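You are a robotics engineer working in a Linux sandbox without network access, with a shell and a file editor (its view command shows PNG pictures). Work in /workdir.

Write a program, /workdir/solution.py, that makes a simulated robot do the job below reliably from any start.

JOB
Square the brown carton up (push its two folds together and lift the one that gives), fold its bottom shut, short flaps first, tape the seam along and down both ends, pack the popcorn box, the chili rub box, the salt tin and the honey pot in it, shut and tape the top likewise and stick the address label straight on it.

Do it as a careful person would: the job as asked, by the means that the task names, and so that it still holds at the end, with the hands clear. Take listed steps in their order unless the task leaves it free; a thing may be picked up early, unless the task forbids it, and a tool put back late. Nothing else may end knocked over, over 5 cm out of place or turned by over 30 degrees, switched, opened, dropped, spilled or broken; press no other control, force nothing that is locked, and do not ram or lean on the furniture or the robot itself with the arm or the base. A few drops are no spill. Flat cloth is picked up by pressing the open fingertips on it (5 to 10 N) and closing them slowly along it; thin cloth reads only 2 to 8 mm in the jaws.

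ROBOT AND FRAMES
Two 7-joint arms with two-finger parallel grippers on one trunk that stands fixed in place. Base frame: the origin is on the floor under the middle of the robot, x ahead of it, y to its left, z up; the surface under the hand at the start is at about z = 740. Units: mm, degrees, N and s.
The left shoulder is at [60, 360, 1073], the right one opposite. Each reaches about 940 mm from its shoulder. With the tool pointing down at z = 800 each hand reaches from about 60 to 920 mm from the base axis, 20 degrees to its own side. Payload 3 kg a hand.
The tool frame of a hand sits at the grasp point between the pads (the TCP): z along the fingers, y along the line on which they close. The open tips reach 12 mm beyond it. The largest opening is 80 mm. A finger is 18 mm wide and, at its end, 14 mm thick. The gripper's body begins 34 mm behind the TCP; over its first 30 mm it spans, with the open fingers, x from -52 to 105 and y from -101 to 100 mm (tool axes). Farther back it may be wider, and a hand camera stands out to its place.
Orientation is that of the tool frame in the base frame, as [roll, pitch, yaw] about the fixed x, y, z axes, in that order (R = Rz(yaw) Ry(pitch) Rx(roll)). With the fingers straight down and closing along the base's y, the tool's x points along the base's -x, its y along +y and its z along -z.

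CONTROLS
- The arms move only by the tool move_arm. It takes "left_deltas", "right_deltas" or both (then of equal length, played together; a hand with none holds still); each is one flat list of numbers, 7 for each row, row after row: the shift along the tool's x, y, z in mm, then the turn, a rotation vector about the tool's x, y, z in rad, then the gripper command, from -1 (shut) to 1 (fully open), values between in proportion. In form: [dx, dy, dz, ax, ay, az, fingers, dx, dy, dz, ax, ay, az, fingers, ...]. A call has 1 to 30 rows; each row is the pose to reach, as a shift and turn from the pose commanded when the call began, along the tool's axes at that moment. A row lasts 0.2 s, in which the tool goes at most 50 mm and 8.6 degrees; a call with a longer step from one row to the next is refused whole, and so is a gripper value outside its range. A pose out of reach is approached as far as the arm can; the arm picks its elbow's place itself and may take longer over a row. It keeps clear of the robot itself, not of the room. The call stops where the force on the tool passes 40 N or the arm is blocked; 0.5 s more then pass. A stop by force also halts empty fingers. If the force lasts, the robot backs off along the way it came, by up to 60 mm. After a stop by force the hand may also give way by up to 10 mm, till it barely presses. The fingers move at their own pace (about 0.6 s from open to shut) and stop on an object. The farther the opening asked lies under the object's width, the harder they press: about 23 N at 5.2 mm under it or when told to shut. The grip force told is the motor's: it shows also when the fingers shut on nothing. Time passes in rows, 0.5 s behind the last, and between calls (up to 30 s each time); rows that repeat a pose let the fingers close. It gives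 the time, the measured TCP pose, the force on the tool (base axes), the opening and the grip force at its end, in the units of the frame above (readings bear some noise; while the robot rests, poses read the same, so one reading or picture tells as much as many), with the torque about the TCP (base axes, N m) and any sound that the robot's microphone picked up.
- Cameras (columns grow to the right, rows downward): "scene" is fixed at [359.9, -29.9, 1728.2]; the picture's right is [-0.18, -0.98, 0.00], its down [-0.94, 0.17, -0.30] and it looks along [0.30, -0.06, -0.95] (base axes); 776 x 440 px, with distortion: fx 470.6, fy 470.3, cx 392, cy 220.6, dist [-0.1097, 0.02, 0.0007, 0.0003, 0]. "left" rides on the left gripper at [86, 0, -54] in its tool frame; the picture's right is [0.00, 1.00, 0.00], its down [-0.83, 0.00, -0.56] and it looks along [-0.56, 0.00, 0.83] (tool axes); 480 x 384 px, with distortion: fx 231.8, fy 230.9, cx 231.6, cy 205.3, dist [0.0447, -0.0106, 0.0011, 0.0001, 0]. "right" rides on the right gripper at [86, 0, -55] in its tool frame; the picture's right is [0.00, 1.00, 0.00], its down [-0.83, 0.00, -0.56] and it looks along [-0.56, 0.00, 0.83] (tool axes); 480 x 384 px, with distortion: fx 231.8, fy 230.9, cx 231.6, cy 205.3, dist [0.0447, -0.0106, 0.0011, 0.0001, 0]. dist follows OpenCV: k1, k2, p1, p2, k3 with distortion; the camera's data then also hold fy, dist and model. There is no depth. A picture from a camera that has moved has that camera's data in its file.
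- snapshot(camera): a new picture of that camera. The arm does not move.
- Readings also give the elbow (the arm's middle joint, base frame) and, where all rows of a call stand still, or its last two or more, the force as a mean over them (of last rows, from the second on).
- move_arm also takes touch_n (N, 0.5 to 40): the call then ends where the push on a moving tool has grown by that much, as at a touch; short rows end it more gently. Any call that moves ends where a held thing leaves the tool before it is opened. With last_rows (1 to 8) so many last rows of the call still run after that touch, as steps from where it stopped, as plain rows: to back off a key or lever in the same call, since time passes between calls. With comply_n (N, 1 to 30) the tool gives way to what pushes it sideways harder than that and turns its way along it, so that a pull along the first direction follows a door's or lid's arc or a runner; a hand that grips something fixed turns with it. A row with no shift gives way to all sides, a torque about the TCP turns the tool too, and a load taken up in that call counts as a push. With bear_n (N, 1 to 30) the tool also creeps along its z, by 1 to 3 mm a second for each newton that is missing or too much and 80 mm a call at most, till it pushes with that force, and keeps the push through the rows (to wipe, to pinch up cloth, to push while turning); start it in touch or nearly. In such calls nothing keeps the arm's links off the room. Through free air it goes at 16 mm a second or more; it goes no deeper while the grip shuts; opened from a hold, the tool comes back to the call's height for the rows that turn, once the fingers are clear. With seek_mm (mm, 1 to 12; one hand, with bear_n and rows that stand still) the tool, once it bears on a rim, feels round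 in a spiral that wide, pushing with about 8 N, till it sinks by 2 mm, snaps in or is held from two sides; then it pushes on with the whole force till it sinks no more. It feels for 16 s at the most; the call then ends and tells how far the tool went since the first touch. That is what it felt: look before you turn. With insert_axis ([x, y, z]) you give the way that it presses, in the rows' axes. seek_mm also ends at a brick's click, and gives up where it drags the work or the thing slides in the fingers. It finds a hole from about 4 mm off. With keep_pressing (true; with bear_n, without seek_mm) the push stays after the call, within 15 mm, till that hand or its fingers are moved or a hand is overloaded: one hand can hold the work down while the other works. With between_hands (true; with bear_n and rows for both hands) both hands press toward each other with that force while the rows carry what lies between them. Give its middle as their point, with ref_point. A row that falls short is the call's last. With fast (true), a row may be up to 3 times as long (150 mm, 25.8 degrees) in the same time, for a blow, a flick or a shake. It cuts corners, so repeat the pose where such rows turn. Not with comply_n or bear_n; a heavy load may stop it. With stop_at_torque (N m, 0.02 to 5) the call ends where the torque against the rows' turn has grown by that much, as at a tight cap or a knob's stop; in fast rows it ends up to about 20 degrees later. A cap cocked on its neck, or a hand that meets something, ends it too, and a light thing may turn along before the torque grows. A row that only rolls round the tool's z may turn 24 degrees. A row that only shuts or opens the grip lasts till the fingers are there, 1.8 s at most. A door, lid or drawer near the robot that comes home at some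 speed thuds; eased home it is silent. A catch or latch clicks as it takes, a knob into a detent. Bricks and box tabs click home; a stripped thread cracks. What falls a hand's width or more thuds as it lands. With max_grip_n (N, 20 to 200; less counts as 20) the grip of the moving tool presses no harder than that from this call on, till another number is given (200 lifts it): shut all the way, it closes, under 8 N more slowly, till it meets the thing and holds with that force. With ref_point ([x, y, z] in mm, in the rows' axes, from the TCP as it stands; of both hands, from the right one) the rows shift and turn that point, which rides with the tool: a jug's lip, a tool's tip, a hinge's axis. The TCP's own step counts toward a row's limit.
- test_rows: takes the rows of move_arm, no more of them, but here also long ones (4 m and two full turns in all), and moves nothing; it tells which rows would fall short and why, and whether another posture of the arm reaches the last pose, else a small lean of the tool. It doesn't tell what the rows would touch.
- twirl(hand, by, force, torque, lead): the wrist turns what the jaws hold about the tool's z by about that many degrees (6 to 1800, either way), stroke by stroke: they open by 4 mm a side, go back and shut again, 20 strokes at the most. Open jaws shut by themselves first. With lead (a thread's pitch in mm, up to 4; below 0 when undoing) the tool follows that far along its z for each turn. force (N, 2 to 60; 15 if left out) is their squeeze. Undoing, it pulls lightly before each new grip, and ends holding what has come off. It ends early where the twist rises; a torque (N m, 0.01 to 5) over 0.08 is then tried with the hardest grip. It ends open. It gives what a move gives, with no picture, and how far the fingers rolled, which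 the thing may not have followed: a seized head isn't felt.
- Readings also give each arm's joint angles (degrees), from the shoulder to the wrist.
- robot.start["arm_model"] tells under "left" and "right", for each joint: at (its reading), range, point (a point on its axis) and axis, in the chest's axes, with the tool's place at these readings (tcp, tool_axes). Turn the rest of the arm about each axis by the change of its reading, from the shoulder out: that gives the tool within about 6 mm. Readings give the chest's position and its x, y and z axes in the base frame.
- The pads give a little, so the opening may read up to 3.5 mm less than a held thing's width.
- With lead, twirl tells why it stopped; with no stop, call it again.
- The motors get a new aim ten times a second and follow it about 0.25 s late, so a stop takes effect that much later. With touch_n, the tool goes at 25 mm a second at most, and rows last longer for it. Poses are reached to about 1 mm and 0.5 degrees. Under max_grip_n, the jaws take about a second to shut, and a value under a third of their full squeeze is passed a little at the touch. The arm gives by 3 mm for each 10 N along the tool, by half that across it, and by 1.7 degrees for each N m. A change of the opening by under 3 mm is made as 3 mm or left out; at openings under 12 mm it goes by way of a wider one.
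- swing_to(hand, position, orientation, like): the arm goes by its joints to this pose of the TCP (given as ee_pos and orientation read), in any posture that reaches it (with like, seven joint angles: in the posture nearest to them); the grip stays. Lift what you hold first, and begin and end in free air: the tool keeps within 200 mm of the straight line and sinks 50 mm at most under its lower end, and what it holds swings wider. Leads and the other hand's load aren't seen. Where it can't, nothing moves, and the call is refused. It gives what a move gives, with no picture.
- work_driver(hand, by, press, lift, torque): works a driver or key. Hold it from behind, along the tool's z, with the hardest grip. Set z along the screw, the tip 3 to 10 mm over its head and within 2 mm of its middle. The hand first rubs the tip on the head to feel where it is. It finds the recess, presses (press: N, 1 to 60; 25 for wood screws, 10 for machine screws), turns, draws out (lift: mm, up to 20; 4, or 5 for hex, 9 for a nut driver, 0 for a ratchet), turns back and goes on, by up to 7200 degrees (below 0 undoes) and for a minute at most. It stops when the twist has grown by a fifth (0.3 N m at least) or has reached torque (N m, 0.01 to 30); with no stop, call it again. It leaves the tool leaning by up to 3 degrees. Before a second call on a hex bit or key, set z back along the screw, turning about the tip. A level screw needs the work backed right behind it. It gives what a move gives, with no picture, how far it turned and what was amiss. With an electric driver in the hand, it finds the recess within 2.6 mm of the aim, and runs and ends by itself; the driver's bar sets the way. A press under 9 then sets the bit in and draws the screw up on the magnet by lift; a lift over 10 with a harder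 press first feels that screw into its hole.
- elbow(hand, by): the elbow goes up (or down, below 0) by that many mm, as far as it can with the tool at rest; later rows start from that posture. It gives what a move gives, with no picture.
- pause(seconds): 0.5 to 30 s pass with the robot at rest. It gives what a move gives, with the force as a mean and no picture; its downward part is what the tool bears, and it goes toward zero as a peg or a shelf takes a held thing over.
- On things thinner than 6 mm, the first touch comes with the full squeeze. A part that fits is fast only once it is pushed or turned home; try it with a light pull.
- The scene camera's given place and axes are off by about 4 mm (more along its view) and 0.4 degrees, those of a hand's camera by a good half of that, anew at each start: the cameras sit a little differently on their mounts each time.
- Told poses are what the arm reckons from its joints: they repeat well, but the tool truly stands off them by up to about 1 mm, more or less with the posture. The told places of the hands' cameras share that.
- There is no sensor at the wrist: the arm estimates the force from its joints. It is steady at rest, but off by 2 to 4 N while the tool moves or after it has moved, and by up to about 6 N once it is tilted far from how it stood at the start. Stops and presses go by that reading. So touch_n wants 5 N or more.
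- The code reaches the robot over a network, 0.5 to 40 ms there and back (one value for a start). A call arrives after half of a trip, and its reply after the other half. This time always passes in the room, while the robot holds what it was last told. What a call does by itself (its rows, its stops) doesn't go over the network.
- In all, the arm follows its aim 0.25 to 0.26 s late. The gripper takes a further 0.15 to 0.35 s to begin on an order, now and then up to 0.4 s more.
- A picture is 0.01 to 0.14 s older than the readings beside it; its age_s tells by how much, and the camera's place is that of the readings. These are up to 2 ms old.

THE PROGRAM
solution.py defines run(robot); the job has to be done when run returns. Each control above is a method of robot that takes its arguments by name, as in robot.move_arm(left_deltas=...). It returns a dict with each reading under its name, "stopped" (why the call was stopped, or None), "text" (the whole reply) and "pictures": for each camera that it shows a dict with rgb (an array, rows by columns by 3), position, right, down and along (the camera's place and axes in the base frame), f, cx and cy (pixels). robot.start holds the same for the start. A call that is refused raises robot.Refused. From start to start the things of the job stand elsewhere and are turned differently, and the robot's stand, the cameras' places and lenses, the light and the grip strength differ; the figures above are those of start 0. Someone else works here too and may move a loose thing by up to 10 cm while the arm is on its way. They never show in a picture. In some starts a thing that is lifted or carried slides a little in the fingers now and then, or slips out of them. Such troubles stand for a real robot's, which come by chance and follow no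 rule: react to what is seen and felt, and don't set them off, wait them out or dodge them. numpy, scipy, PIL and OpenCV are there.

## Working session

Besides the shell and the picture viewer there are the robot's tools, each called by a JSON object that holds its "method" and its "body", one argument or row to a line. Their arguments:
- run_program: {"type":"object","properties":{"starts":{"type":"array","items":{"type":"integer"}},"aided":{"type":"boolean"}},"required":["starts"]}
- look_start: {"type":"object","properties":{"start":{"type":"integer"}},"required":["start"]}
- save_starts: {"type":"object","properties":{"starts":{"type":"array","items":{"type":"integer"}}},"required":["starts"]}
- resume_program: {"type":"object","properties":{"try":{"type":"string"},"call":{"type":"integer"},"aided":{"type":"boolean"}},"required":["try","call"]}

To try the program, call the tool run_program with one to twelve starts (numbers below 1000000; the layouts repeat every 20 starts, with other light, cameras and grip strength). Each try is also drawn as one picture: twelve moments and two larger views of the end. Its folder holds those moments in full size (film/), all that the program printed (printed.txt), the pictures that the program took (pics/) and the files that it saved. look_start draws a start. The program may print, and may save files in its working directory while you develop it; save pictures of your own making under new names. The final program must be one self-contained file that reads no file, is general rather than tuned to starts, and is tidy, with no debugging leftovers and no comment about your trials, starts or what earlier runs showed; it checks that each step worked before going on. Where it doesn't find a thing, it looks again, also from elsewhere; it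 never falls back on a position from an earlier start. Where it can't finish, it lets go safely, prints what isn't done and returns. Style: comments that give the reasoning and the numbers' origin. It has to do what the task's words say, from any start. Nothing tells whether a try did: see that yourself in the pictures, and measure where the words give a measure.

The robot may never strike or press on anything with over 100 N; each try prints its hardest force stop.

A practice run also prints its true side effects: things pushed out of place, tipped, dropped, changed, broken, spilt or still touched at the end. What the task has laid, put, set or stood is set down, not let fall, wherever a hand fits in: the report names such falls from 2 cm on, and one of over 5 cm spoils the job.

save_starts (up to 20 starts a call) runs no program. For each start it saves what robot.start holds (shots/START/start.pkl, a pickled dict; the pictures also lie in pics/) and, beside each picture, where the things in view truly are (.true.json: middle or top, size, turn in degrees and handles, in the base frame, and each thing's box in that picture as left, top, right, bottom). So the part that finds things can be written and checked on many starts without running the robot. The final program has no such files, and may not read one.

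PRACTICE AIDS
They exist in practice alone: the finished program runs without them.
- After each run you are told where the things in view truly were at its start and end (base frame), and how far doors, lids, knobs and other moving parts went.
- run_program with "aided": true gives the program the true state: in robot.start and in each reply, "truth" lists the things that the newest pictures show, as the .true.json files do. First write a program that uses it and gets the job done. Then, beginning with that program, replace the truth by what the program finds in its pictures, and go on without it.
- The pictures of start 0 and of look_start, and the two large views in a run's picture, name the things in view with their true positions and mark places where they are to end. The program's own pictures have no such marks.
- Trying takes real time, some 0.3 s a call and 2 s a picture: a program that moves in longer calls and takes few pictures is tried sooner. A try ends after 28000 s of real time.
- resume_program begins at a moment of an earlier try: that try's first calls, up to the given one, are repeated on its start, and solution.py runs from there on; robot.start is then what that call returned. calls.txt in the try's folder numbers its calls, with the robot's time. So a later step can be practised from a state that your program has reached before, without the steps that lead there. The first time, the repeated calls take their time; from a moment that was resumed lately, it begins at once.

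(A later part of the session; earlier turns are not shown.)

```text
truly, at the start (base frame, mm): brown carton middle [612.0, -204.0, 742.0], turned -107.0 degrees; popcorn box middle [711.0, 33.0, 771.0], turned -91.0 degrees; brown carton inside top [567.0, -190.0, 818.0], turned -107.0 degrees; chili rub box middle [712.0, 139.0, 768.0], turned -91.0 degrees; salt tin middle [807.0, 34.0, 772.0], turned -91.0 degrees; honey pot middle [808.0, 134.0, 775.0], turned -91.0 degrees; address label middle [551.0, 49.0, 815.0], turned -92.0 degrees; label feeder middle [577.0, 49.0, 777.0], turned -92.0 degrees; brown carton back bottom flap middle [481.0, -320.0, 751.0], turned to 0.0 degrees (shut 90.0, open 0.0); brown carton back wall middle [568.0, -347.0, 751.0], turned to 178.0 degrees (shut 90.0, open 0.0); brown carton front bottom flap middle [525.0, -177.0, 742.0], turned to 0.0 degrees (shut 90.0, open 0.0); brown carton left bottom flap middle [539.0, -145.0, 748.0], turned to 0.0 degrees (shut 90.0, open 0.0); brown carton right wall middle [558.0, -381.0, 744.0], turned to 2.0 degrees (shut 90.0, open 0.0); brown carton left wall middle [622.0, -170.0, 748.0], turned to 2.0 degrees (shut 90.0, open 0.0); brown carton back top flap middle [655.0, -374.0, 751.0], turned to 0.0 degrees (shut 90.0, open 0.0); brown carton front top flap middle [699.0, -230.0, 742.0], turned to 0.0 degrees (shut 90.0, open 0.0)
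truly, at the end (base frame, mm): brown carton middle [581.0, -139.0, 795.0], turned 12.0 degrees; address label middle [591.0, -181.0, 850.0], turned -78.0 degrees; brown carton front top flap middle [590.0, -177.0, 848.0], turned to 90.5 degrees (shut 90.0, open 0.0); brown carton back top flap middle [608.0, -252.0, 848.0], turned to 90.2 degrees (shut 90.0, open 0.0); brown carton right top flap middle [671.0, -199.0, 843.0], turned to 91.9 degrees (shut 90.0, open 0.0); brown carton left top flap middle [527.0, -229.0, 842.0], turned to 93.4 degrees (shut 90.0, open 0.0); brown carton back wall middle [616.0, -289.0, 795.0], turned to 90.9 degrees (shut 90.0, open 0.0); brown carton right wall middle [708.0, -190.0, 795.0], turned to 89.1 degrees (shut 90.0, open 0.0); brown carton left wall middle [490.0, -238.0, 795.0], turned to 89.1 degrees (shut 90.0, open 0.0); label feeder middle [577.0, 49.0, 777.0], turned -92.0 degrees; red tape gun middle [659.0, -571.0, 769.0], turned -6.0 degrees
truly, parts that move: brown carton back bottom flap turns from 90 (shut) to 0 (open) degrees: 0 at the start, -0.1 to 90.5 on the way, 90 at the end; brown carton back wall turns from 90 (shut) to 0 (open) degrees: 178 at the start, 45 to 178 on the way, 90.9 at the end; brown carton front bottom flap turns from 90 (shut) to 0 (open) degrees: 0 at the start, 0 to 90.7 on the way, 90 at the end; brown carton left bottom flap turns from 90 (shut) to 0 (open) degrees: 0 at the start, 0 to 142.2 on the way, 89.7 at the end; brown carton right wall turns from 90 (shut) to 0 (open) degrees: 2 at the start, 2 to 135 on the way, 89.1 at the end; brown carton left wall turns from 90 (shut) to 0 (open) degrees: 2 at the start, 2 to 135 on the way, 89.1 at the end; brown carton back top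 flap turns from 90 (shut) to 0 (open) degrees: 0 at the start, -122.2 to 90.4 on the way, 90.2 at the end; brown carton front top flap turns from 90 (shut) to 0 (open) degrees: 0 at the start, -122.1 to 90.5 on the way, 90.5 at the end
The carton is packed, taped and labelled.

start 243: the program crashed; ended at 221 s after 110 calls; force stops 0; side effects: parcel back bottom is still touched; parcel front bottom is still touched; parcel gun is still touched; picture: runs/097_start243/film.png
truly, at the start (base frame, mm): brown carton middle [612.0, -211.0, 742.0], turned -81.0 degrees; popcorn box middle [699.0, 35.0, 771.0], turned -89.0 degrees; brown carton inside top [565.0, -218.0, 818.0], turned -81.0 degrees; chili rub box middle [698.0, 141.0, 768.0], turned -89.0 degrees; salt tin middle [795.0, 39.0, 772.0], turned -89.0 degrees; honey pot middle [794.0, 139.0, 775.0], turned -89.0 degrees; address label middle [520.0, 43.0, 815.0], turned -74.0 degrees; brown carton back bottom flap middle [546.0, -373.0, 751.0], turned to 0.0 degrees (shut 90.0, open 0.0); brown carton front bottom flap middle [522.0, -226.0, 742.0], turned to 0.0 degrees (shut 90.0, open 0.0); brown carton left bottom flap middle [520.0, -190.0, 748.0], turned to 0.0 degrees (shut 90.0, open 0.0); brown carton back wall middle [636.0, -358.0, 751.0], turned to 178.0 degrees (shut 90.0, open 0.0); brown carton left wall middle [606.0, -176.0, 748.0], turned to 2.0 degrees (shut 90.0, open 0.0); label feeder middle [545.0, 50.0, 777.0], turned -74.0 degrees; brown carton back top flap middle [726.0, -343.0, 751.0], turned to 0.0 degrees (shut 90.0, open 0.0); brown carton front top flap middle [702.0, -196.0, 742.0], turned to 0.0 degrees (shut 90.0, open 0.0); brown carton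 left top flap middle [692.0, -162.0, 748.0], turned to 0.0 degrees (shut 90.0, open 0.0)
truly, at the end (base frame, mm): brown carton middle [587.0, -139.0, 869.0], turned -170.0 degrees; popcorn box middle [699.0, 35.0, 771.0], turned -89.0 degrees; brown carton inside top [600.0, -214.0, 916.0], turned -170.0 degrees; chili rub box middle [698.0, 141.0, 768.0], turned -89.0 degrees; salt tin middle [795.0, 39.0, 772.0], turned -89.0 degrees; honey pot middle [794.0, 139.0, 775.0], turned -89.0 degrees; brown carton right bottom flap middle [526.0, -227.0, 915.0], turned to 95.3 degrees (shut 90.0, open 0.0); red tape gun middle [609.0, -442.0, 918.0], turned 155.0 degrees; brown carton right wall middle [489.0, -234.0, 869.0], turned to 89.1 degrees (shut 90.0, open 0.0); brown carton back bottom flap middle [604.0, -253.0, 922.0], turned to 90.3 degrees (shut 90.0, open 0.0); brown carton front bottom flap middle [593.0, -176.0, 922.0], turned to 90.3 degrees (shut 90.0, open 0.0); brown carton back wall middle [611.0, -290.0, 869.0], turned to 90.9 degrees (shut 90.0, open 0.0); brown carton left bottom flap middle [671.0, -202.0, 918.0], turned to 90.0 degrees (shut 90.0, open 0.0); brown carton right top flap middle [489.0, -233.0, 781.0], turned to -0.0 degrees (shut 90.0, open 0.0); brown carton back top flap middle [611.0, -290.0, 778.0], turned to 1.1 degrees (shut 90.0, open 0.0); brown carton front top flap middle [587.0, -139.0, 778.0], turned to 0.7 degrees (shut 90.0, open 0.0)
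truly, parts that move: brown carton back bottom flap turns from 90 (shut) to 0 (open) degrees: 0 at the start, -0.1 to 90.3 on the way, 90.3 at the end; brown carton front bottom flap turns from 90 (shut) to 0 (open) degrees: 0 at the start, -0.1 to 90.3 on the way, 90.3 at the end; brown carton left bottom flap turns from 90 (shut) to 0 (open) degrees: 0 at the start, 0 to 142.4 on the way, 90 at the end; brown carton back wall turns from 90 (shut) to 0 (open) degrees: 178 at the start, 45 to 178 on the way, 90.9 at the end; brown carton left wall turns from 90 (shut) to 0 (open) degrees: 2 at the start, 2 to 135 on the way, 89.1 at the end; brown carton back top flap turns from 90 (shut) to 0 (open) degrees: 0 at the start, 0 to 1.2 on the way, 1.1 at the end; brown carton front top flap turns from 90 (shut) to 0 (open) degrees: 0 at the start, 0 to 1.5 on the way, 0.7 at the end; brown carton left top flap turns from 90 (shut) to 0 (open) degrees: 0 at the start, 0 to 0 on the way, 0 at the end
solution.py:675: RuntimeWarning: invalid value encountered in sqrt
  half = 12.9 / np.sqrt(1 - (17.5 / (view.eye @ axes[:, 2])) ** 2)
solution.py:500: RuntimeWarning: invalid value encountered in cast
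  return np.rint(np.arctan2(runs[:, 1], runs[:, 0]) / np.pi * DIRECTIONS).astype(int) % DIRECTIONS
solution.py:465: RuntimeWarning: invalid value encountered in cast
  column, row = np.moveaxis(np.clip(np.rint(pixels), 0, self.size - 1).astype(int), -1, 0)
Traceback (most recent call last):
  File "solution.py", line 1623, in run
    Job(robot).run()
    ~~~~~~~~~~~~~~^^
  File "solution.py", line 1616, in run
    if not self.insist(name, step):
           ~~~~~~~~~~~^^^^^^^^^^^^
  File "solution.py", line 1606, in insist
    step()
    ~~~~^^
  File "solution.py", line 1514, in tape
    self.tape_seam(GUN_REST if self.box.bottom_up else self.gun_home)
    ~~~~~~~~~~~~~~^^^^^^^^^^^^^^^^^^^^^^^^^^^^^^^^^^^^^^^^^^^^^^^^^^^
  File "solution.py", line 1304, in tape_seam
    self.stick_tape(seam)
    ~~~~~~~~~~~~~~~^^^^^^
  File "solution.py", line 1236, in stick_tape
    self.allow_for_sag(seam)
    ~~~~~~~~~~~~~~~~~~^^^^^^
  File "solution.py", line 1227, in allow_for_sag
    seam.sag = self.sight.gun_sag()
               ~~~~~~~~~~~~~~~~~~^^
  File "solution.py", line 680, in gun_sag
    return max(product(np.arange(-3, 19, 0.25), np.arange(-1.5, 1.6, 0.25)), key=lambda each: clearness(*each))[0]
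           ~~~^^^^^^^^^^^^^^^^^^^^^^^^^^^^^^^^^^^^^^^^^^^^^^^^^^^^^^^^^^^^^^^^^^^^^^^^^^^^^^^^^^^^^^^^^^^^^^^^^
  File "solution.py", line 680, in <lambda>
    return max(product(np.arange(-3, 19, 0.25), np.arange(-1.5, 1.6, 0.25)), key=lambda each: clearness(*each))[0]
                                                                                              ~~~~~~~~~^^^^^^^
  File "solution.py", line 678, in clearness
    return sum(view.edges[(direction(edge[-1:] - edge[:1]), *view.index(edge))].mean() for edge in edges)
  File "solution.py", line 678, in <genexpr>
    return sum(view.edges[(direction(edge[-1:] - edge[:1]), *view.index(edge))].mean() for edge in edges)
               ~~~~~~~~~~^^^^^^^^^^^^^^^^^^^^^^^^^^^^^^^^^^^^^^^^^^^^^^^^^^^^^^
IndexError: index -9223372036854775808 is out of bounds for axis 1 with size 384

start 244: the program ran to its end; ended at 812 s after 406 calls; force stops 0; side effects: none; picture: runs/097_start244/film.png
truly, at the start (base frame, mm): brown carton middle [614.0, -172.0, 742.0], turned -104.0 degrees; popcorn box middle [706.0, 43.0, 771.0], turned -97.0 degrees; brown carton inside top [568.0, -160.0, 818.0], turned -104.0 degrees; chili rub box middle [718.0, 148.0, 768.0], turned -97.0 degrees; salt tin middle [801.0, 35.0, 772.0], turned -97.0 degrees; honey pot middle [813.0, 134.0, 775.0], turned -97.0 degrees; address label middle [522.0, 71.0, 815.0], turned -88.0 degrees; brown carton back bottom flap middle [488.0, -294.0, 751.0], turned to 0.0 degrees (shut 90.0, open 0.0); label feeder middle [548.0, 72.0, 777.0], turned -88.0 degrees; brown carton front bottom flap middle [525.0, -149.0, 742.0], turned to 0.0 degrees (shut 90.0, open 0.0); brown carton right bottom flap middle [483.0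, -329.0, 744.0], turned to -0.0 degrees (shut 90.0, open 0.0); brown carton left bottom flap middle [538.0, -116.0, 748.0], turned to 0.0 degrees (shut 90.0, open 0.0); brown carton back wall middle [576.0, -317.0, 751.0], turned to 178.0 degrees (shut 90.0, open 0.0); brown carton right wall middle [568.0, -351.0, 744.0], turned to 2.0 degrees (shut 90.0, open 0.0); brown carton left wall middle [622.0, -138.0, 748.0], turned to 2.0 degrees (shut 90.0, open 0.0); gift board middle [760.0, 90.0, 746.0], turned -97.0 degrees
truly, at the end (base frame, mm): brown carton middle [585.0, -140.0, 795.0], turned 11.0 degrees; address label middle [596.0, -182.0, 850.0], turned -80.0 degrees; brown carton front top flap middle [593.0, -178.0, 848.0], turned to 90.4 degrees (shut 90.0, open 0.0); brown carton back top flap middle [614.0, -252.0, 848.0], turned to 90.1 degrees (shut 90.0, open 0.0); brown carton right top flap middle [676.0, -202.0, 844.0], turned to 90.7 degrees (shut 90.0, open 0.0); brown carton left top flap middle [531.0, -228.0, 841.0], turned to 94.3 degrees (shut 90.0, open 0.0); brown carton back wall middle [621.0, -290.0, 795.0], turned to 92.5 degrees (shut 90.0, open 0.0); brown carton right wall middle [713.0, -194.0, 795.0], turned to 87.5 degrees (shut 90.0, open 0.0); brown carton left wall middle [494.0, -237.0, 795.0], turned to 87.5 degrees (shut 90.0, open 0.0); label feeder middle [548.0, 72.0, 777.0], turned -88.0 degrees; red tape gun middle [669.0, -540.0, 769.0], turned -17.0 degrees
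truly, parts that move: brown carton back bottom flap turns from 90 (shut) to 0 (open) degrees: 0 at the start, -0.1 to 90.3 on the way, 90 at the end; brown carton front bottom flap turns from 90 (shut) to 0 (open) degrees: 0 at the start, 0 to 90.4 on the way, 90 at the end; brown carton right bottom flap turns from 90 (shut) to 0 (open) degrees: -0 at the start, -0.2 to 151.2 on the way, 89.7 at the end; brown carton left bottom flap turns from 90 (shut) to 0 (open) degrees: 0 at the start, 0 to 147.8 on the way, 89.7 at the end; brown carton back wall turns from 90 (shut) to 0 (open) degrees: 178 at the start, 45 to 178 on the way, 92.5 at the end; brown carton right wall turns from 90 (shut) to 0 (open) degrees: 2 at the start, 2 to 135 on the way, 87.5 at the end; brown carton left wall turns from 90 (shut) to 0 (open) degrees: 2 at the start, 2 to 135 on the way, 87.5 at the end; brown carton right top flap turns from 90 (shut) to 0 (open) degrees: -0 at the start, -0 to 147.4 on the way, 90.7 at the end
Trouble as I pack the honey pot: the honey pot has been moved
The carton is packed, taped and labelled.

start 245: the program ran to its end; ended at 933 s after 485 calls; force stops 0; side effects: none; picture: runs/097_start245/film.png
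truly, at the start (base frame, mm): brown carton middle [680.0, -177.0, 742.0], turned -126.0 degrees; popcorn box middle [701.0, 49.0, 771.0], turned -104.0 degrees; brown carton inside top [642.0, -150.0, 818.0], turned -126.0 degrees; chili rub box middle [727.0, 152.0, 768.0], turned -104.0 degrees; salt tin middle [795.0, 28.0, 772.0], turned -104.0 degrees; honey pot middle [819.0, 125.0, 775.0], turned -104.0 degrees; address label middle [513.0, 32.0, 815.0], turned -76.0 degrees; brown carton back bottom flap middle [518.0, -245.0, 751.0], turned to 0.0 degrees (shut 90.0, open 0.0); brown carton back wall middle [592.0, -298.0, 751.0], turned to 178.0 degrees (shut 90.0, open 0.0); brown carton front bottom flap middle [607.0, -123.0, 742.0], turned to 0.0 degrees (shut 90.0, open 0.0); brown carton left bottom flap middle [630.0, -97.0, 748.0], turned to 0.0 degrees (shut 90.0, open 0.0); label feeder middle [538.0, 38.0, 777.0], turned -76.0 degrees; brown carton back top flap middle [666.0, -352.0, 751.0], turned to 0.0 degrees (shut 90.0, open 0.0); brown carton left wall middle [701.0, -149.0, 748.0], turned to 2.0 degrees (shut 90.0, open 0.0); brown carton front top flap middle [754.0, -231.0, 742.0], turned to 0.0 degrees (shut 90.0, open 0.0); brown carton left top flap middle [772.0, -201.0, 748.0], turned to 0.0 degrees (shut 90.0, open 0.0)
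truly, at the end (base frame, mm): brown carton middle [591.0, -140.0, 795.0], turned 11.0 degrees; address label middle [603.0, -181.0, 850.0], turned -79.0 degrees; brown carton front top flap middle [599.0, -178.0, 848.0], turned to 90.4 degrees (shut 90.0, open 0.0); brown carton back top flap middle [615.0, -254.0, 848.0], turned to 90.2 degrees (shut 90.0, open 0.0); brown carton right top flap middle [679.0, -202.0, 843.0], turned to 91.9 degrees (shut 90.0, open 0.0); brown carton left top flap middle [534.0, -229.0, 842.0], turned to 92.8 degrees (shut 90.0, open 0.0); brown carton back wall middle [622.0, -291.0, 795.0], turned to 90.6 degrees (shut 90.0, open 0.0); brown carton right wall middle [716.0, -195.0, 795.0], turned to 89.4 degrees (shut 90.0, open 0.0); brown carton left wall middle [497.0, -237.0, 795.0], turned to 89.4 degrees (shut 90.0, open 0.0); label feeder middle [538.0, 38.0, 777.0], turned -76.0 degrees; red tape gun middle [661.0, -560.0, 769.0], turned 0.0 degrees
truly, parts that move: brown carton back bottom flap turns from 90 (shut) to 0 (open) degrees: 0 at the start, -0.1 to 90.6 on the way, 90 at the end; brown carton back wall turns from 90 (shut) to 0 (open) degrees: 178 at the start, 45 to 178 on the way, 90.6 at the end; brown carton front bottom flap turns from 90 (shut) to 0 (open) degrees: 0 at the start, 0 to 90.6 on the way, 90 at the end; brown carton left bottom flap turns from 90 (shut) to 0 (open) degrees: 0 at the start, 0 to 145 on the way, 89.7 at the end; brown carton back top flap turns from 90 (shut) to 0 (open) degrees: 0 at the start, -121.6 to 90.5 on the way, 90.2 at the end; brown carton left wall turns from 90 (shut) to 0 (open) degrees: 2 at the start, 2 to 135 on the way, 89.4 at the end; brown carton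 front top flap turns from 90 (shut) to 0 (open) degrees: 0 at the start, -121.7 to 90.5 on the way, 90.4 at the end; brown carton left top flap turns from 90 (shut) to 0 (open) degrees: 0 at the start, 0 to 153.1 on the way, 92.8 at the end
Trouble as I pack the honey pot: the honey pot has been moved
Trouble as I tape the top: the tape does not run along the seam and down both ends
The carton is packed, taped and labelled.

start 246: the program ran to its end; ended at 800 s after 402 calls; force stops 0; side effects: none; picture: runs/097_start246/film.png
truly, at the start (base frame, mm): brown carton middle [645.0, -200.0, 742.0], turned -74.0 degrees; popcorn box middle [686.0, 33.0, 771.0], turned -101.0 degrees; brown carton inside top [600.0, -213.0, 818.0], turned -74.0 degrees; chili rub box middle [706.0, 137.0, 768.0], turned -101.0 degrees; salt tin middle [781.0, 18.0, 772.0], turned -101.0 degrees; honey pot middle [800.0, 116.0, 775.0], turned -101.0 degrees; address label middle [513.0, 78.0, 815.0], turned -90.0 degrees; brown carton back bottom flap middle [598.0, -369.0, 751.0], turned to 0.0 degrees (shut 90.0, open 0.0); label feeder middle [539.0, 78.0, 777.0], turned -90.0 degrees; brown carton right bottom flap middle [612.0, -402.0, 744.0], turned to -0.0 degrees (shut 90.0, open 0.0); brown carton back wall middle [686.0, -344.0, 751.0], turned to 178.0 degrees (shut 90.0, open 0.0); brown carton front bottom flap middle [557.0, -225.0, 742.0], turned to 0.0 degrees (shut 90.0, open 0.0); brown carton right wall middle [696.0, -378.0, 744.0], turned to 2.0 degrees (shut 90.0, open 0.0); brown carton left bottom flap middle [551.0, -190.0, 748.0], turned to 0.0 degrees (shut 90.0, open 0.0); brown carton left wall middle [636.0, -166.0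, 748.0], turned to 2.0 degrees (shut 90.0, open 0.0); red tape gun middle [650.0, -590.0, 769.0], turned 5.0 degrees
truly, at the end (base frame, mm): brown carton middle [585.0, -140.0, 795.0], turned 11.0 degrees; address label middle [592.0, -182.0, 850.0], turned -80.0 degrees; brown carton front top flap middle [592.0, -177.0, 848.0], turned to 90.4 degrees (shut 90.0, open 0.0); brown carton back top flap middle [610.0, -253.0, 848.0], turned to 90.1 degrees (shut 90.0, open 0.0); brown carton right top flap middle [673.0, -202.0, 844.0], turned to 90.9 degrees (shut 90.0, open 0.0); brown carton left top flap middle [528.0, -228.0, 843.0], turned to 92.2 degrees (shut 90.0, open 0.0); brown carton back wall middle [617.0, -290.0, 795.0], turned to 91.3 degrees (shut 90.0, open 0.0); brown carton right wall middle [711.0, -194.0, 795.0], turned to 88.7 degrees (shut 90.0, open 0.0); brown carton left wall middle [491.0, -236.0, 795.0], turned to 88.7 degrees (shut 90.0, open 0.0); label feeder middle [539.0, 78.0, 777.0], turned -90.0 degrees
truly, parts that move: brown carton back bottom flap turns from 90 (shut) to 0 (open) degrees: 0 at the start, -0.1 to 90.3 on the way, 90 at the end; brown carton right bottom flap turns from 90 (shut) to 0 (open) degrees: -0 at the start, -0.2 to 148.2 on the way, 89.7 at the end; brown carton back wall turns from 90 (shut) to 0 (open) degrees: 178 at the start, 45 to 178 on the way, 91.3 at the end; brown carton front bottom flap turns from 90 (shut) to 0 (open) degrees: 0 at the start, 0 to 90.4 on the way, 90 at the end; brown carton right wall turns from 90 (shut) to 0 (open) degrees: 2 at the start, 2 to 135 on the way, 88.7 at the end; brown carton left bottom flap turns from 90 (shut) to 0 (open) degrees: 0 at the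 start, 0 to 150.1 on the way, 89.7 at the end; brown carton left wall turns from 90 (shut) to 0 (open) degrees: 2 at the start, 2 to 135 on the way, 88.7 at the end; brown carton right top flap turns from 90 (shut) to 0 (open) degrees: -0 at the start, -0 to 147.8 on the way, 90.9 at the end
Trouble as I pack the salt tin: the salt tin has been moved
The carton is packed, taped and labelled.

start 247: the program ran to its end; ended at 798 s after 404 calls; force stops 0; side effects: none; picture: runs/097_start247/film.png
truly, at the start (base frame, mm): brown carton middle [670.0, -190.0, 742.0], turned -100.0 degrees; popcorn box middle [705.0, 12.0, 771.0], turned -95.0 degrees; brown carton inside top [624.0, -182.0, 818.0], turned -100.0 degrees; chili rub box middle [714.0, 118.0, 768.0], turned -95.0 degrees; salt tin middle [801.0, 7.0, 772.0], turned -95.0 degrees; honey pot middle [810.0, 106.0, 775.0], turned -95.0 degrees; address label middle [537.0, 69.0, 815.0], turned -103.0 degrees; label feeder middle [562.0, 63.0, 777.0], turned -103.0 degrees; brown carton back bottom flap middle [554.0, -322.0, 751.0], turned to 0.0 degrees (shut 90.0, open 0.0); brown carton back wall middle [644.0, -338.0, 751.0], turned to 178.0 degrees (shut 90.0, open 0.0); brown carton front bottom flap middle [580.0, -174.0, 742.0], turned to 0.0 degrees (shut 90.0, open 0.0); brown carton left bottom flap middle [590.0, -141.0, 748.0], turned to 0.0 degrees (shut 90.0, open 0.0); brown carton right bottom flap middle [552.0, -357.0, 744.0], turned to -0.0 degrees (shut 90.0, open 0.0); gift board middle [757.0, 61.0, 746.0], turned -95.0 degrees; brown carton left wall middle [676.0, -156.0, 748.0], turned to 2.0 degrees (shut 90.0, open 0.0); brown carton right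 wall middle [638.0, -373.0, 744.0], turned to 2.0 degrees (shut 90.0, open 0.0)
truly, at the end (base frame, mm): brown carton middle [586.0, -141.0, 795.0], turned 11.0 degrees; address label middle [598.0, -180.0, 850.0], turned -79.0 degrees; brown carton front top flap middle [593.0, -178.0, 848.0], turned to 90.4 degrees (shut 90.0, open 0.0); brown carton back top flap middle [613.0, -253.0, 848.0], turned to 90.1 degrees (shut 90.0, open 0.0); brown carton right top flap middle [676.0, -203.0, 844.0], turned to 90.8 degrees (shut 90.0, open 0.0); brown carton left top flap middle [530.0, -228.0, 842.0], turned to 93.7 degrees (shut 90.0, open 0.0); brown carton back wall middle [620.0, -290.0, 795.0], turned to 92.2 degrees (shut 90.0, open 0.0); brown carton right wall middle [713.0, -194.0, 795.0], turned to 87.8 degrees (shut 90.0, open 0.0); brown carton left wall middle [493.0, -237.0, 795.0], turned to 87.8 degrees (shut 90.0, open 0.0); label feeder middle [562.0, 63.0, 777.0], turned -103.0 degrees; red tape gun middle [662.0, -566.0, 769.0], turned -7.0 degrees
truly, parts that move: brown carton back bottom flap turns from 90 (shut) to 0 (open) degrees: 0 at the start, -0.1 to 90.4 on the way, 90 at the end; brown carton back wall turns from 90 (shut) to 0 (open) degrees: 178 at the start, 45 to 178 on the way, 92.2 at the end; brown carton front bottom flap turns from 90 (shut) to 0 (open) degrees: 0 at the start, 0 to 90.4 on the way, 90 at the end; brown carton left bottom flap turns from 90 (shut) to 0 (open) degrees: 0 at the start, 0 to 146.2 on the way, 89.7 at the end; brown carton right bottom flap turns from 90 (shut) to 0 (open) degrees: -0 at the start, -0.1 to 153.1 on the way, 89.7 at the end; brown carton left wall turns from 90 (shut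) to 0 (open) degrees: 2 at the start, 2 to 135 on the way, 87.8 at the end; brown carton right wall turns from 90 (shut) to 0 (open) degrees: 2 at the start, 2 to 135 on the way, 87.8 at the end; brown carton right top flap turns from 90 (shut) to 0 (open) degrees: -0 at the start, -0 to 147.9 on the way, 90.8 at the end
Trouble as I pack the chili rub box: the hand has met something at the chili rub box
The carton is packed, taped and labelled.
```

```bash
cd /workdir && grep -n "def gun_sag" -A22 solution.py && grep -n "def allow_for_sag" -B32 -A85 solution.py
```

```text
668:    def gun_sag(self):
669-        """By how many degrees the held gun's head has sunk about the line on which the jaws close.
670-        The camera looks down on the handle's tail, whose sides it sees as those of a rounded bar."""
671-        view = self.view("right").in_frame(*self.arms.pose("right"))
672-
673-        def clearness(sag, shift):
674-            axes = turned(Y, sag)
675-            half = 12.9 / np.sqrt(1 - (17.5 / (view.eye @ axes[:, 2])) ** 2)
676-            tail = np.linspace(45, 90 - 2.2 * sag, 30)
677-            edges = (view.pixels(grid(tail, [shift + y], [0]) @ axes.T) for y in (half, -half))
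678-            return sum(view.edges[(direction(edge[-1:] - edge[:1]), *view.index(edge))].mean() for edge in edges)
679-
680-        return max(product(np.arange(-3, 19, 0.25), np.arange(-1.5, 1.6, 0.25)), key=lambda each: clearness(*each))[0]
681-
682-    def good(self, views, name, expected, reach, least=0.72):
683-        """The more usual way to rest wins a tie. Glare and print mislead the coarse search, so each
684-        quarter of the area and each quarter turn has its own."""
685-        found = [(least, None)]
686-        for doubt, good, floor in rests(GOODS[name]):
687-            shape = good_shape(good, floor)
688-            turn, yaws = {"can": (0, [0]), "slant": (45, [0, 90, 180, 270])}.get(good.form, (45, [0, 90]))
689-            for *quarter, yaw in product((-reach / 2, reach / 2), (-reach / 2, reach / 2), yaws):
690-                guess = Thing(expected.xy + quarter, expected.yaw + yaw)
1194-
1195-        arms.go({"left": (arms.aim["left"][0] + 120 * Y, arms.aim["left"][1]), **hand(0, 90)}, jaws={"right": 80})
1196-        arms.go(hand(0), step=20)
1197-        check(1 < arms.grip("right", 0) < 7, "the flap is not in the jaws")
1198-        arms.go(*[hand(k / 12) for k in range(1, 13)])
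1199-        self.box = box._replace(centre=goal, heading=heading)
1200-        arms.grip("right", 60)
1201-        arms.go(hand(1, 90))
1202-
1203-    def hold_flaps(self, seam, along):
1204-        """Presses both long flaps shut with 20 N. Returns how far up the fingers then are."""
1205-        arms = self.arms
1206-        arms.go(seam.hold_both(along, 130), jaws={"left": 80})
1207-        arms.go(seam.hold_both(along, 56), step=20)
1208-        up = arms.feel(partial(seam.hold_both, along), (50, *range(-9, -22, -2)), lambda: arms.force("left")[2], 20)
1209-        check(up is not None, "the flaps are not under the left hand")
1210-        return up
1211-
1212-    def slide_box(self, goal, heading):
1213-        """With its flaps folded, the carton is slid under the fingers that press them. It lags their
1214-        turn by up to 5 degrees."""
1215-        self.arms.go(RIGHT_ASIDE)
1216-        up = self.hold_flaps(Seam(self.box), 40)
1217-        lag = np.clip(heading - self.box.heading, -5, 5)
1218-        self.box = self.box._replace(centre=goal, heading=heading)
1219-        seam = Seam(self.box._replace(heading=heading + lag))
1220-        self.arms.go(seam.hold_both(40, up), step=8, turn=2)
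1221-        self.arms.go(seam.hold_both(40, 130), step=20)
1222-
1223-    # ------------------------------------------------------------------ taping
1224-    # The roller touches an end wall at along = 122 either way, and the top at up = 12. Each leg of
1225-    # tape goes 50 down its end, nearly half the wall, as the leaflet shows.
1226:    def allow_for_sag(self, seam):
1227-        seam.sag = self.sight.gun_sag()
1228-        check(seam.sag < 15, "the tape gun has turned in the jaws")
1229-
1230-    def stick_tape(self, seam):
1231-        """The tape sticks from about 4.5 N on. Across the gun's handle that is all that a weak grip
1232-        bears before the jaws are pried open; they resist a quick push more. So the far leg is laid
1233-        in three short strokes, each begun with such a push. Tape that sticks is heard to unwind."""
1234-        arms, gun = self.arms, seam.gun
1235-        arms.go(*self.raising_gun(self.gun))
1236-        self.allow_for_sag(seam)
1237-        arms.go(gun(-146, -47, 6, 125), gun(-143, -47, -4), step=35)
1238-        self.allow_for_sag(seam)
1239-        arms.sounds.clear()
1240-        for up in (-47, -35, -23):
1241-            arms.go(gun(-133, up, -10), step=8)
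1242-            arms.go(gun(-105, up, -10))
1243-            arms.go(gun(-105, up + 12, -10), step=4)
1244-        check("rip" in arms.sounds, "the tape does not stick to the carton's end")
1245-        # A roller that is pressed into a corner jams, so it goes round with a few mm to spare.
1246-        arms.go(gun(-119, -8, -10), gun(-123, 5, -10), gun(-121, 14, -10), gun(-113, 20, -5), rows=3)
1247-
1248-    def run_tape(self, seam):
1249-        """Rolls along the top with 7 N or more. Once the tape holds the flaps, at the middle, the
1250-        left hand gets out of the gun's way and goes on holding the carton from the side."""
1251-        arms, gun = self.arms, seam.gun
1252-        press = arms.feel(lambda up: gun(-104, up, 0), (22, 18, 15, 12, 9, 7, 5, 3), lambda: arms.force("right")[2], 7)
1253-        check(press is not None, "the roller does not meet the carton's top")
1254-        seam.roller[0] -= max(0, press - 9)  # an early touch tells how far the gun has slid out of the jaws
1255-        press = min(press, 9)
1256-        arms.go(gun(8, press, 0), step=6)
1257-        self.box = self.box._replace(long_flaps=(90, 90))
1258-        arms.go(seam.hold_both(85, 20), step=6)
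1259-        arms.go(seam.hold_both(150, 100), seam.hold_side(80, 60), seam.hold_side(25))
1260-        held = arms.feel(seam.hold_side, (15, -6, -9, -11, -13, -15, -17), lambda: arms.force("left")[2], 16)
1261-        check(held is not None, "the left hand does not meet the carton's top")
1262-        arms.go(*[gun(along, press + up, tilt) for along, up, tilt in (
1263-            (40, 0, 5), (60, 0, 10), (80, 2, 10), (100, 3, 10), (112, 4, 15), (122, 4, 15))],
1264-            gun(132, 6, 30), gun(134, -5, 55), gun(131, -10, 88), rows=3)
1265-
1266-    def cut_tape(self, seam):
1267-        """Rolls down the near end, with the handle level so that the push goes straight through it.
1268-        Then the gun is tipped back till its blade, which meets the wall at a tilt of about 40, is
1269-        heard to cut. If it has not, the tape parts as the gun is drawn off."""
1270-        arms, gun = self.arms, seam.gun
1271-        # A weak grip gives before 8 N are reached, so each 0.1 mm that the jaws are pried counts as 1 N.
1272-        wall = arms.feel(lambda along: gun(along, -10, 88), (128, *range(123, 108, -1)),
1273-                         lambda: arms.force("right") @ seam.run + 10 * arms.width("right"), 8)
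1274-        check(wall is not None, "the roller does not meet the carton's near end")
1275-        arms.go(gun(wall, -47, 88), step=4)
1276-        arms.sounds.clear()
1277-        arms.go(*[gun(wall + 3 * k, -47, 88 - 38 * k) for k in np.linspace(0, 1, 9)[1:]])
1278-        for along, tilt in ((2, 42), (0, 38), (-2, 34), (-4, 30), (-6, 26)):
1279-            arms.go(gun(wall + along, -47, tilt), step=4, turn=3)
1280-            if "snap" in arms.sounds:
1281-                break
1282-        arms.go(gun(145, -47, tilt), gun(180, -40, 30), step=5)
1283-        arms.go(gun(180, -30, 15, 140), step=20)
1284-        check("snap" in arms.sounds, "the tape is not cut")
1285-
1286-    def see_tape(self):
1287-        """Whether tape runs along the seam and, as seen from beyond each end, 35 or more down it."""
1288-        arms, seam = self.arms, Seam(self.see_box())
1289-        along = seam.top + np.outer(np.arange(-100, 101, 10), seam.run)
1290-        on_top = any(view.shows_tape(along, seam.left) for view in self.views)
1291-        above, ends = dict(arms.aim), dict(sides(seam.run))
1292-        arms.go({hand: (seam.top + 200 * ends[hand] + 70 * side + 80 * Z, leaning(side, 12))
1293-                 for hand, side in sides(seam.left)})
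1294-        legs = [self.sight.view(hand).shows_tape(seam.top + 110 * end - np.outer(range(15, 36, 5), Z), seam.left)
1295-                for hand, end in ends.items()]
1296-        arms.go(above)
1297-        return on_top and all(legs)
1298-
1299-    def tape_seam(self, gun_to):
1300-        """The left hand holds flaps and carton down against the roller's push and the tape's pull."""
1301-        arms, seam = self.arms, Seam(self.box)
1302-        self.hold_flaps(seam, 85)
1303-        self.take_gun()
1304-        self.stick_tape(seam)
1305-        self.run_tape(seam)
1306-        self.cut_tape(seam)
1307-        self.taped = True
1308-        arms.go(*reversed(self.raising_gun(gun_to)))
1309-        self.lay_gun(gun_to)
1310-        arms.go(seam.hold_side(120))
1311-
```

```bash
cd /workdir && ls runs/097_start243 runs/097_start243/pics | tail -40; tail -25 runs/097_start243/calls.txt; cat ver.py legs.py sheet.py | head -120
```

```text
016_right.json
016_right.png
021_left.json
021_left.png
022_right.json
022_right.png
034_left.json
034_left.png
035_right.json
035_right.png
052_left.json
052_left.png
053_right.json
053_right.png
070_left.json
070_left.png
071_right.json
071_right.png
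085_left.json
085_left.png
086_right.json
086_right.png
095_left.json
095_left.png
096_right.json
096_right.png
106_left.json
106_left.png
107_right.json
107_right.png
116_left.json
116_left.png
117_right.json
117_right.png
119_right.json
119_right.png
131_right.json
131_right.png
136_right.json
136_right.png
86 174.8 s move_arm
87 176.5 s move_arm
88 180.6 s move_arm
89 189.1 s pause
90 191.6 s move_arm
91 192.9 s move_arm
92 192.9 s snapshot
93 193.0 s snapshot
94 196.8 s move_arm
95 196.8 s snapshot
96 200.1 s move_arm
97 201.4 s move_arm
98 202.1 s move_arm
99 206.6 s move_arm
100 207.3 s move_arm
101 208.0 s move_arm
102 208.7 s move_arm
103 209.4 s move_arm
104 210.7 s move_arm
105 210.8 s snapshot
106 212.2 s move_arm
107 215.0 s move_arm
108 217.1 s move_arm
109 221.0 s move_arm
110 221.0 s snapshot
import sys,glob,os
from PIL import Image, ImageDraw
# ver.py RUN out starts... : per start: bottom top-view, 2 bottom legs, packed (L,R), 2 top legs, final
run,out,starts=sys.argv[1],sys.argv[2],sys.argv[3:]
rows=[]
for s in starts:
    d=f'runs/{run}_start{s}/pics'; P=sorted((int(f.split('/')[-1].split('_')[0]),f.split('_')[-1][0],f) for f in glob.glob(d+'/*.png') if 'scene' not in f)
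    pairs=[(a[0],a[2],b[2]) for a,b in zip(P,P[1:]) if a[1]=='l' and b[1]=='r' and b[0]-a[0] in(1,2)]
    legs=[(p,q) for p,q in zip(pairs,pairs[1:]) if q[0]-p[0] in(3,4)]
    inpair={p[1] for p in pairs}; lefts=[a[0] for a in P if a[1]=='l' and a[2] not in inpair and legs[0][0][0]<a[0]<legs[-1][0][0]]
    packed=[p for p in pairs if p[0]>max(lefts)][0]
    rows.append((s,[legs[0][0][1],*legs[0][1][1:],packed[1],*legs[-1][1][1:],pairs[-1][1]]))
w,h=270,216
W=Image.new('RGB',(w*7,h*len(rows)))
for r,(s,fs) in enumerate(rows):
    for c,f in enumerate(fs):
        i=Image.open(f).convert('RGB')
        i=(i.crop((130,40,380,240)) if c in(3,6) else i.crop((60,0,435,300)) if c==0 else i).resize((w,h),Image.LANCZOS)
        ImageDraw.Draw(i).text((3,3),f'{s} '+f.split('/')[-1],fill=(0,0,255)); W.paste(i,(c*w,r*h))
W.save(out)
import sys,glob,json,numpy as np,cv2
from PIL import Image, ImageDraw
import solution as S
# rectified end walls (1 px = 1 mm): bottom near, bottom far, top near, top far
run,out,starts=sys.argv[1],sys.argv[2],sys.argv[3:]
def pic(f):
    j=json.load(open(f[:-4]+'.json')); j['rgb']=np.array(Image.open(f).convert('RGB')); return j
rows=[]
for s in starts:
    d=f'runs/{run}_start{s}/pics'; P=sorted((int(f.split('/')[-1].split('_')[0]),f.split('_')[-1][0],f) for f in glob.glob(d+'/*.png') if 'scene' not in f)
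    pairs=[(a[0],a[2],b[2]) for a,b in zip(P,P[1:]) if a[1]=='l' and b[1]=='r' and b[0]-a[0] in(1,2)]
    legs=[(p,q) for p,q in zip(pairs,pairs[1:]) if q[0]-p[0] in(3,4)]
    row=[]
    for (p,q),up in ((legs[0],True),(legs[-1],False)):
        box=S.Sight(None,None).box([S.View(pic(f)) for f in p[1:]],S.Box(S.TAPE_AT,10.,0.,(90,90),(90,90),up)) or S.Box(np.array([600.,-215]),10.5,0.,(90,90),(90,90),up); seam=S.Seam(box)
        for f,end in zip(q[1:],(seam.run,-seam.run)):
            j=pic(f); a,z=np.meshgrid(np.arange(-80,81.),np.arange(12,-108,-1.))
            pts=seam.top+110*end+a[...,None]*seam.left+z[...,None]*S.Z
            R=np.array([j[k] for k in('right','down','along')]); K=np.array([[j['f'],0,j['cx']],[0,j['fy'],j['cy']],[0,0,1]])
            px=cv2.projectPoints((pts.reshape(-1,3)-j['position'])@R.T,np.zeros(3),np.zeros(3),K,np.array(j['dist']))[0].reshape(*a.shape,2).astype(np.float32)
            im=cv2.remap(j['rgb'],px[...,0],px[...,1],cv2.INTER_CUBIC).astype(float); im=np.clip(im*170/np.median(im[30:90,20:140,0]),0,255).astype(np.uint8)
            for k in(25,50,75): im[12+k,:8]=(0,0,255)
            row.append(im)
    im=Image.fromarray(np.hstack(row)); ImageDraw.Draw(im).text((12,104),s,fill=(0,0,255)); rows.append(np.array(im))
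while len(rows)%2: rows.append(0*rows[0])
h=len(rows)//2
Image.fromarray(np.hstack([np.vstack(rows[:h]),np.vstack(rows[h:])])).save(out)
import sys
from PIL import Image, ImageDraw
out,d,cols=sys.argv[1],sys.argv[2],int(sys.argv[3]); names=sys.argv[4:]
w,h=480,384
W=Image.new('RGB',(w*cols,h*((len(names)+cols-1)//cols)))
for k,n in enumerate(names):
    f=f"{d}/pics/{n[:-1]}_{'left' if n[-1]=='l' else 'right'}.png"
    i=Image.open(f).convert('RGB'); ImageDraw.Draw(i).text((3,3),n,fill=(0,0,255)); W.paste(i,(k%cols*w,k//cols*h))
W.save(out)
```

```bash
cd /workdir && export OMP_NUM_THREADS=1 && cat runs/097_start243/pics/131_right.json; echo; cat runs/097_start243/pics/136_right.json; echo; sed -n 1,200p solution.py
```

```text
{"position": [500.0, -711.0, 925.6], "right": [0.0109, 0.9999, 0.0026], "down": [0.8257, -0.0105, 0.5641], "along": [0.564, -0.004, -0.8258], "f": 231.8, "cx": 231.6, "cy": 205.3, "fy": 230.9, "dist": [0.0447, -0.0106, 0.0011, 0.0001, 0], "model": "radial", "age_s": 0.033}
{"position": [602.0, -496.9, 1042.6], "right": [0.9849, 0.1726, -0.0032], "down": [0.0945, -0.5544, -0.827], "along": [-0.1445, 0.8142, -0.5623], "f": 231.8, "cx": 231.6, "cy": 205.3, "fy": 230.9, "dist": [0.0447, -0.0106, 0.0011, 0.0001, 0], "model": "radial", "age_s": 0.043}
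"""Sets up the brown carton, packs it, tapes it shut and labels it.

The way through the job follows from how the things behave:
- The flat carton opens only when its folds are pushed together while one of them is lifted.
- Creases spring back by 50 to 60 degrees, but creep when they are held. So walls and short flaps
  are bent well past their place and held there, and one hand holds the long flaps down while the
  other one tapes.
- The carton is light and slides easily. It is worked on from two sides at once, and it is moved
  to wherever both arms reach for the next step.

Everything is found by laying a model of its edges on the hand cameras' pictures. The sizes in the
models are measured on the things themselves. Each step checks its result by sight, feel or sound;
after a failure the hands let go, look again and repeat the step. Units: mm, degrees, N and s.
"""
import re
from collections import namedtuple
from contextlib import suppress
from copy import copy
from functools import partial
from itertools import cycle, product

import cv2
import numpy as np
from scipy.ndimage import map_coordinates
from scipy.spatial.transform import Rotation, Slerp

# ---------------------------------------------------------------------------- geometry
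HANDS = ("left", "right")
X, Y, Z = np.eye(3)
TABLE = 740.0  # the surface under the hands, from the job's description


def cs(angle):
    return np.cos(np.radians(angle))


def sn(angle):
    return np.sin(np.radians(angle))


def level(heading):
    """The level unit vector with this heading."""
    return np.array([cs(heading), sn(heading), 0.0])


def point(xy, z):
    return np.array([xy[0], xy[1], z], float)


def unit(v):
    return np.asarray(v, float) / np.linalg.norm(v)


def turned(axis, angle):
    """The matrix of a turn about this axis."""
    return Rotation.from_rotvec(unit(axis) * np.radians(angle)).as_matrix()


def euler(angles):
    """The matrix for a yaw, a pitch and a roll."""
    return Rotation.from_euler("ZYX", angles, degrees=True).as_matrix()


def frame(z, x):
    """Tool axes with the fingers along z and the camera's side as near to x as can be."""
    z = unit(z)
    x = unit(x - z * (x @ z))
    return np.column_stack([x, np.cross(z, x), z])


def leaning(side, lean):
    """Fingers down, the wrist leaning by `lean` toward `side`, the camera on that side."""
    return frame(-side * sn(lean) - Z * cs(lean), side * cs(lean) - Z * sn(lean))


def reaching(heading, lean):
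    """Fingers down and, by `lean`, toward the heading; the camera on that side."""
    return leaning(level(heading), -lean)


def placed(feature, where, axes):
    """The tool pose that brings `feature` (tool frame) to `where`."""
    return where - axes @ np.asarray(feature, float), axes


def sides(left):
    """Each hand with the side that it works from."""
    return (("left", left), ("right", -left))


# Places on the hand. The tips are 12 mm beyond the TCP and a finger is 18 mm wide; the outer edge
# is the one on the camera's side.
TIP = (0, 0, 12)
INNER_EDGE = (-9, 0, 12)
OUTER_EDGE = (9, 0, 12)
DOWN = leaning(-X, 0)


class Trouble(Exception):
    """A step did not go as it should."""


class OutOfReach(Trouble):
    """The hand has gone only as far as the arm can."""


def check(holds, otherwise):
    if not holds:
        raise Trouble(otherwise)


# ---------------------------------------------------------------------------- moving
class Arms:
    """Moves the hands through poses (position, axes) in the base frame. `aim` is the commanded
    pose, from which the rows of a call count; a hand that presses on something stands off it."""

    def __init__(self, robot):
        self.robot, self.now = robot, robot.start
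        self.aim = {hand: self.pose(hand) for hand in HANDS}
        self.opening = {hand: 80.0 for hand in HANDS}
        self.sounds = []

    def pose(self, hand):
        axes = Rotation.from_euler("xyz", self.now[hand + "_orientation"], degrees=True)
        return np.array(self.now[hand + "_ee_pos"], float), axes.as_matrix()

    def force(self, hand):
        return np.array(self.now[hand + "_force"], float)

    def width(self, hand):
        return self.now[hand + "_width"]

    def joints(self, hand):
        return np.array(self.now[hand + "_joint angles"], float)

    def go(self, *stations, step=45, turn=8, rows=1, jaws=None, **options):
        """Straight lines through stations ({hand: pose}), by at most `step` mm and `turn` degrees
        a row (the robot allows 50 and 8.6) and in at least `rows` rows to each. Returns whether a
        touch that was asked for ended the move."""
        self.opening.update(jaws or {})
        paths = {hand: [] for station in stations for hand in station}
        at = {hand: self.aim[hand] for hand in paths}
        for station in stations:
            count = rows
            for hand, (p, axes) in station.items():
                angle = np.degrees(Rotation.from_matrix(at[hand][1].T @ axes).magnitude())
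                need = max(np.linalg.norm(p - at[hand][0]) / step, angle / turn)
                count = max(count, int(np.ceil(need)))
            for hand, (p0, axes0) in at.items():
                p1, axes1 = at[hand] = station.get(hand, at[hand])
                between = Slerp([0, 1], Rotation.from_matrix([axes0, axes1]))
                paths[hand] += [(p0 + (p1 - p0) * k, between(k).as_matrix())
                                for k in np.linspace(0, 1, count + 1)[1:]]
        total = len(next(iter(paths.values())))
        return any(self.play({hand: path[first:first + 30] for hand, path in paths.items()}, options)
                   for first in range(0, total, 30))

    def call(self, control, **arguments):
        """Keeps the readings of the reply, and the words for what the microphone picked up."""
        try:
            self.now = getattr(self.robot, control)(**arguments)
        except self.robot.Refused as refusal:
            raise Trouble(f"{control} was refused: {refusal}") from None
        self.sounds += re.findall(r"\w+", " ".join(re.findall("heard:(.*)", self.now["text"])))

    def play(self, paths, options):
        """One call of move_arm. Any stop but a touch that was asked for is Trouble."""
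        deltas = {}
        for hand, path in paths.items():
            p0, axes0 = self.aim[hand]
            deltas[hand + "_deltas"] = [
                float(value) for p, axes in path
                for value in (*axes0.T @ (p - p0), *Rotation.from_matrix(axes0.T @ axes).as_rotvec(),
                              self.opening[hand] / 40 - 1)]
        self.call("move_arm", **deltas, **options)
        stopped = self.now["stopped"]
        if not stopped and "out of reach" not in self.now["text"]:
            self.aim.update({hand: path[-1] for hand, path in paths.items()})
            return False
        self.settle()
        if not stopped:
            raise OutOfReach("a pose is out of reach")
        check("as much as was asked" in stopped, stopped)
        return True

    def settle(self):
        """After a stop the robot's aim is where it stands, no longer where it was sent."""
        self.aim = {hand: self.pose(hand) for hand in HANDS}

    def shift(self, **by):
        self.go({hand: (self.aim[hand][0] + d, self.aim[hand][1]) for hand, d in by.items()}, step=30)

    def grip(self, hand, opening):
        """Returns the width that the jaws come to. Five rows cover their delay and their travel."""
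        self.go({hand: self.aim[hand]}, rows=5, jaws={hand: opening})
        return self.width(hand)

    def wait(self, seconds):
        self.call("pause", seconds=seconds)
```

```bash
cd /workdir && python sheet.py s1.png runs/097_start243 3 119r 131r 136r; ls runs/097_start243
```

```text
calls.txt
film
film.png
pics
printed.txt
solution.py
```

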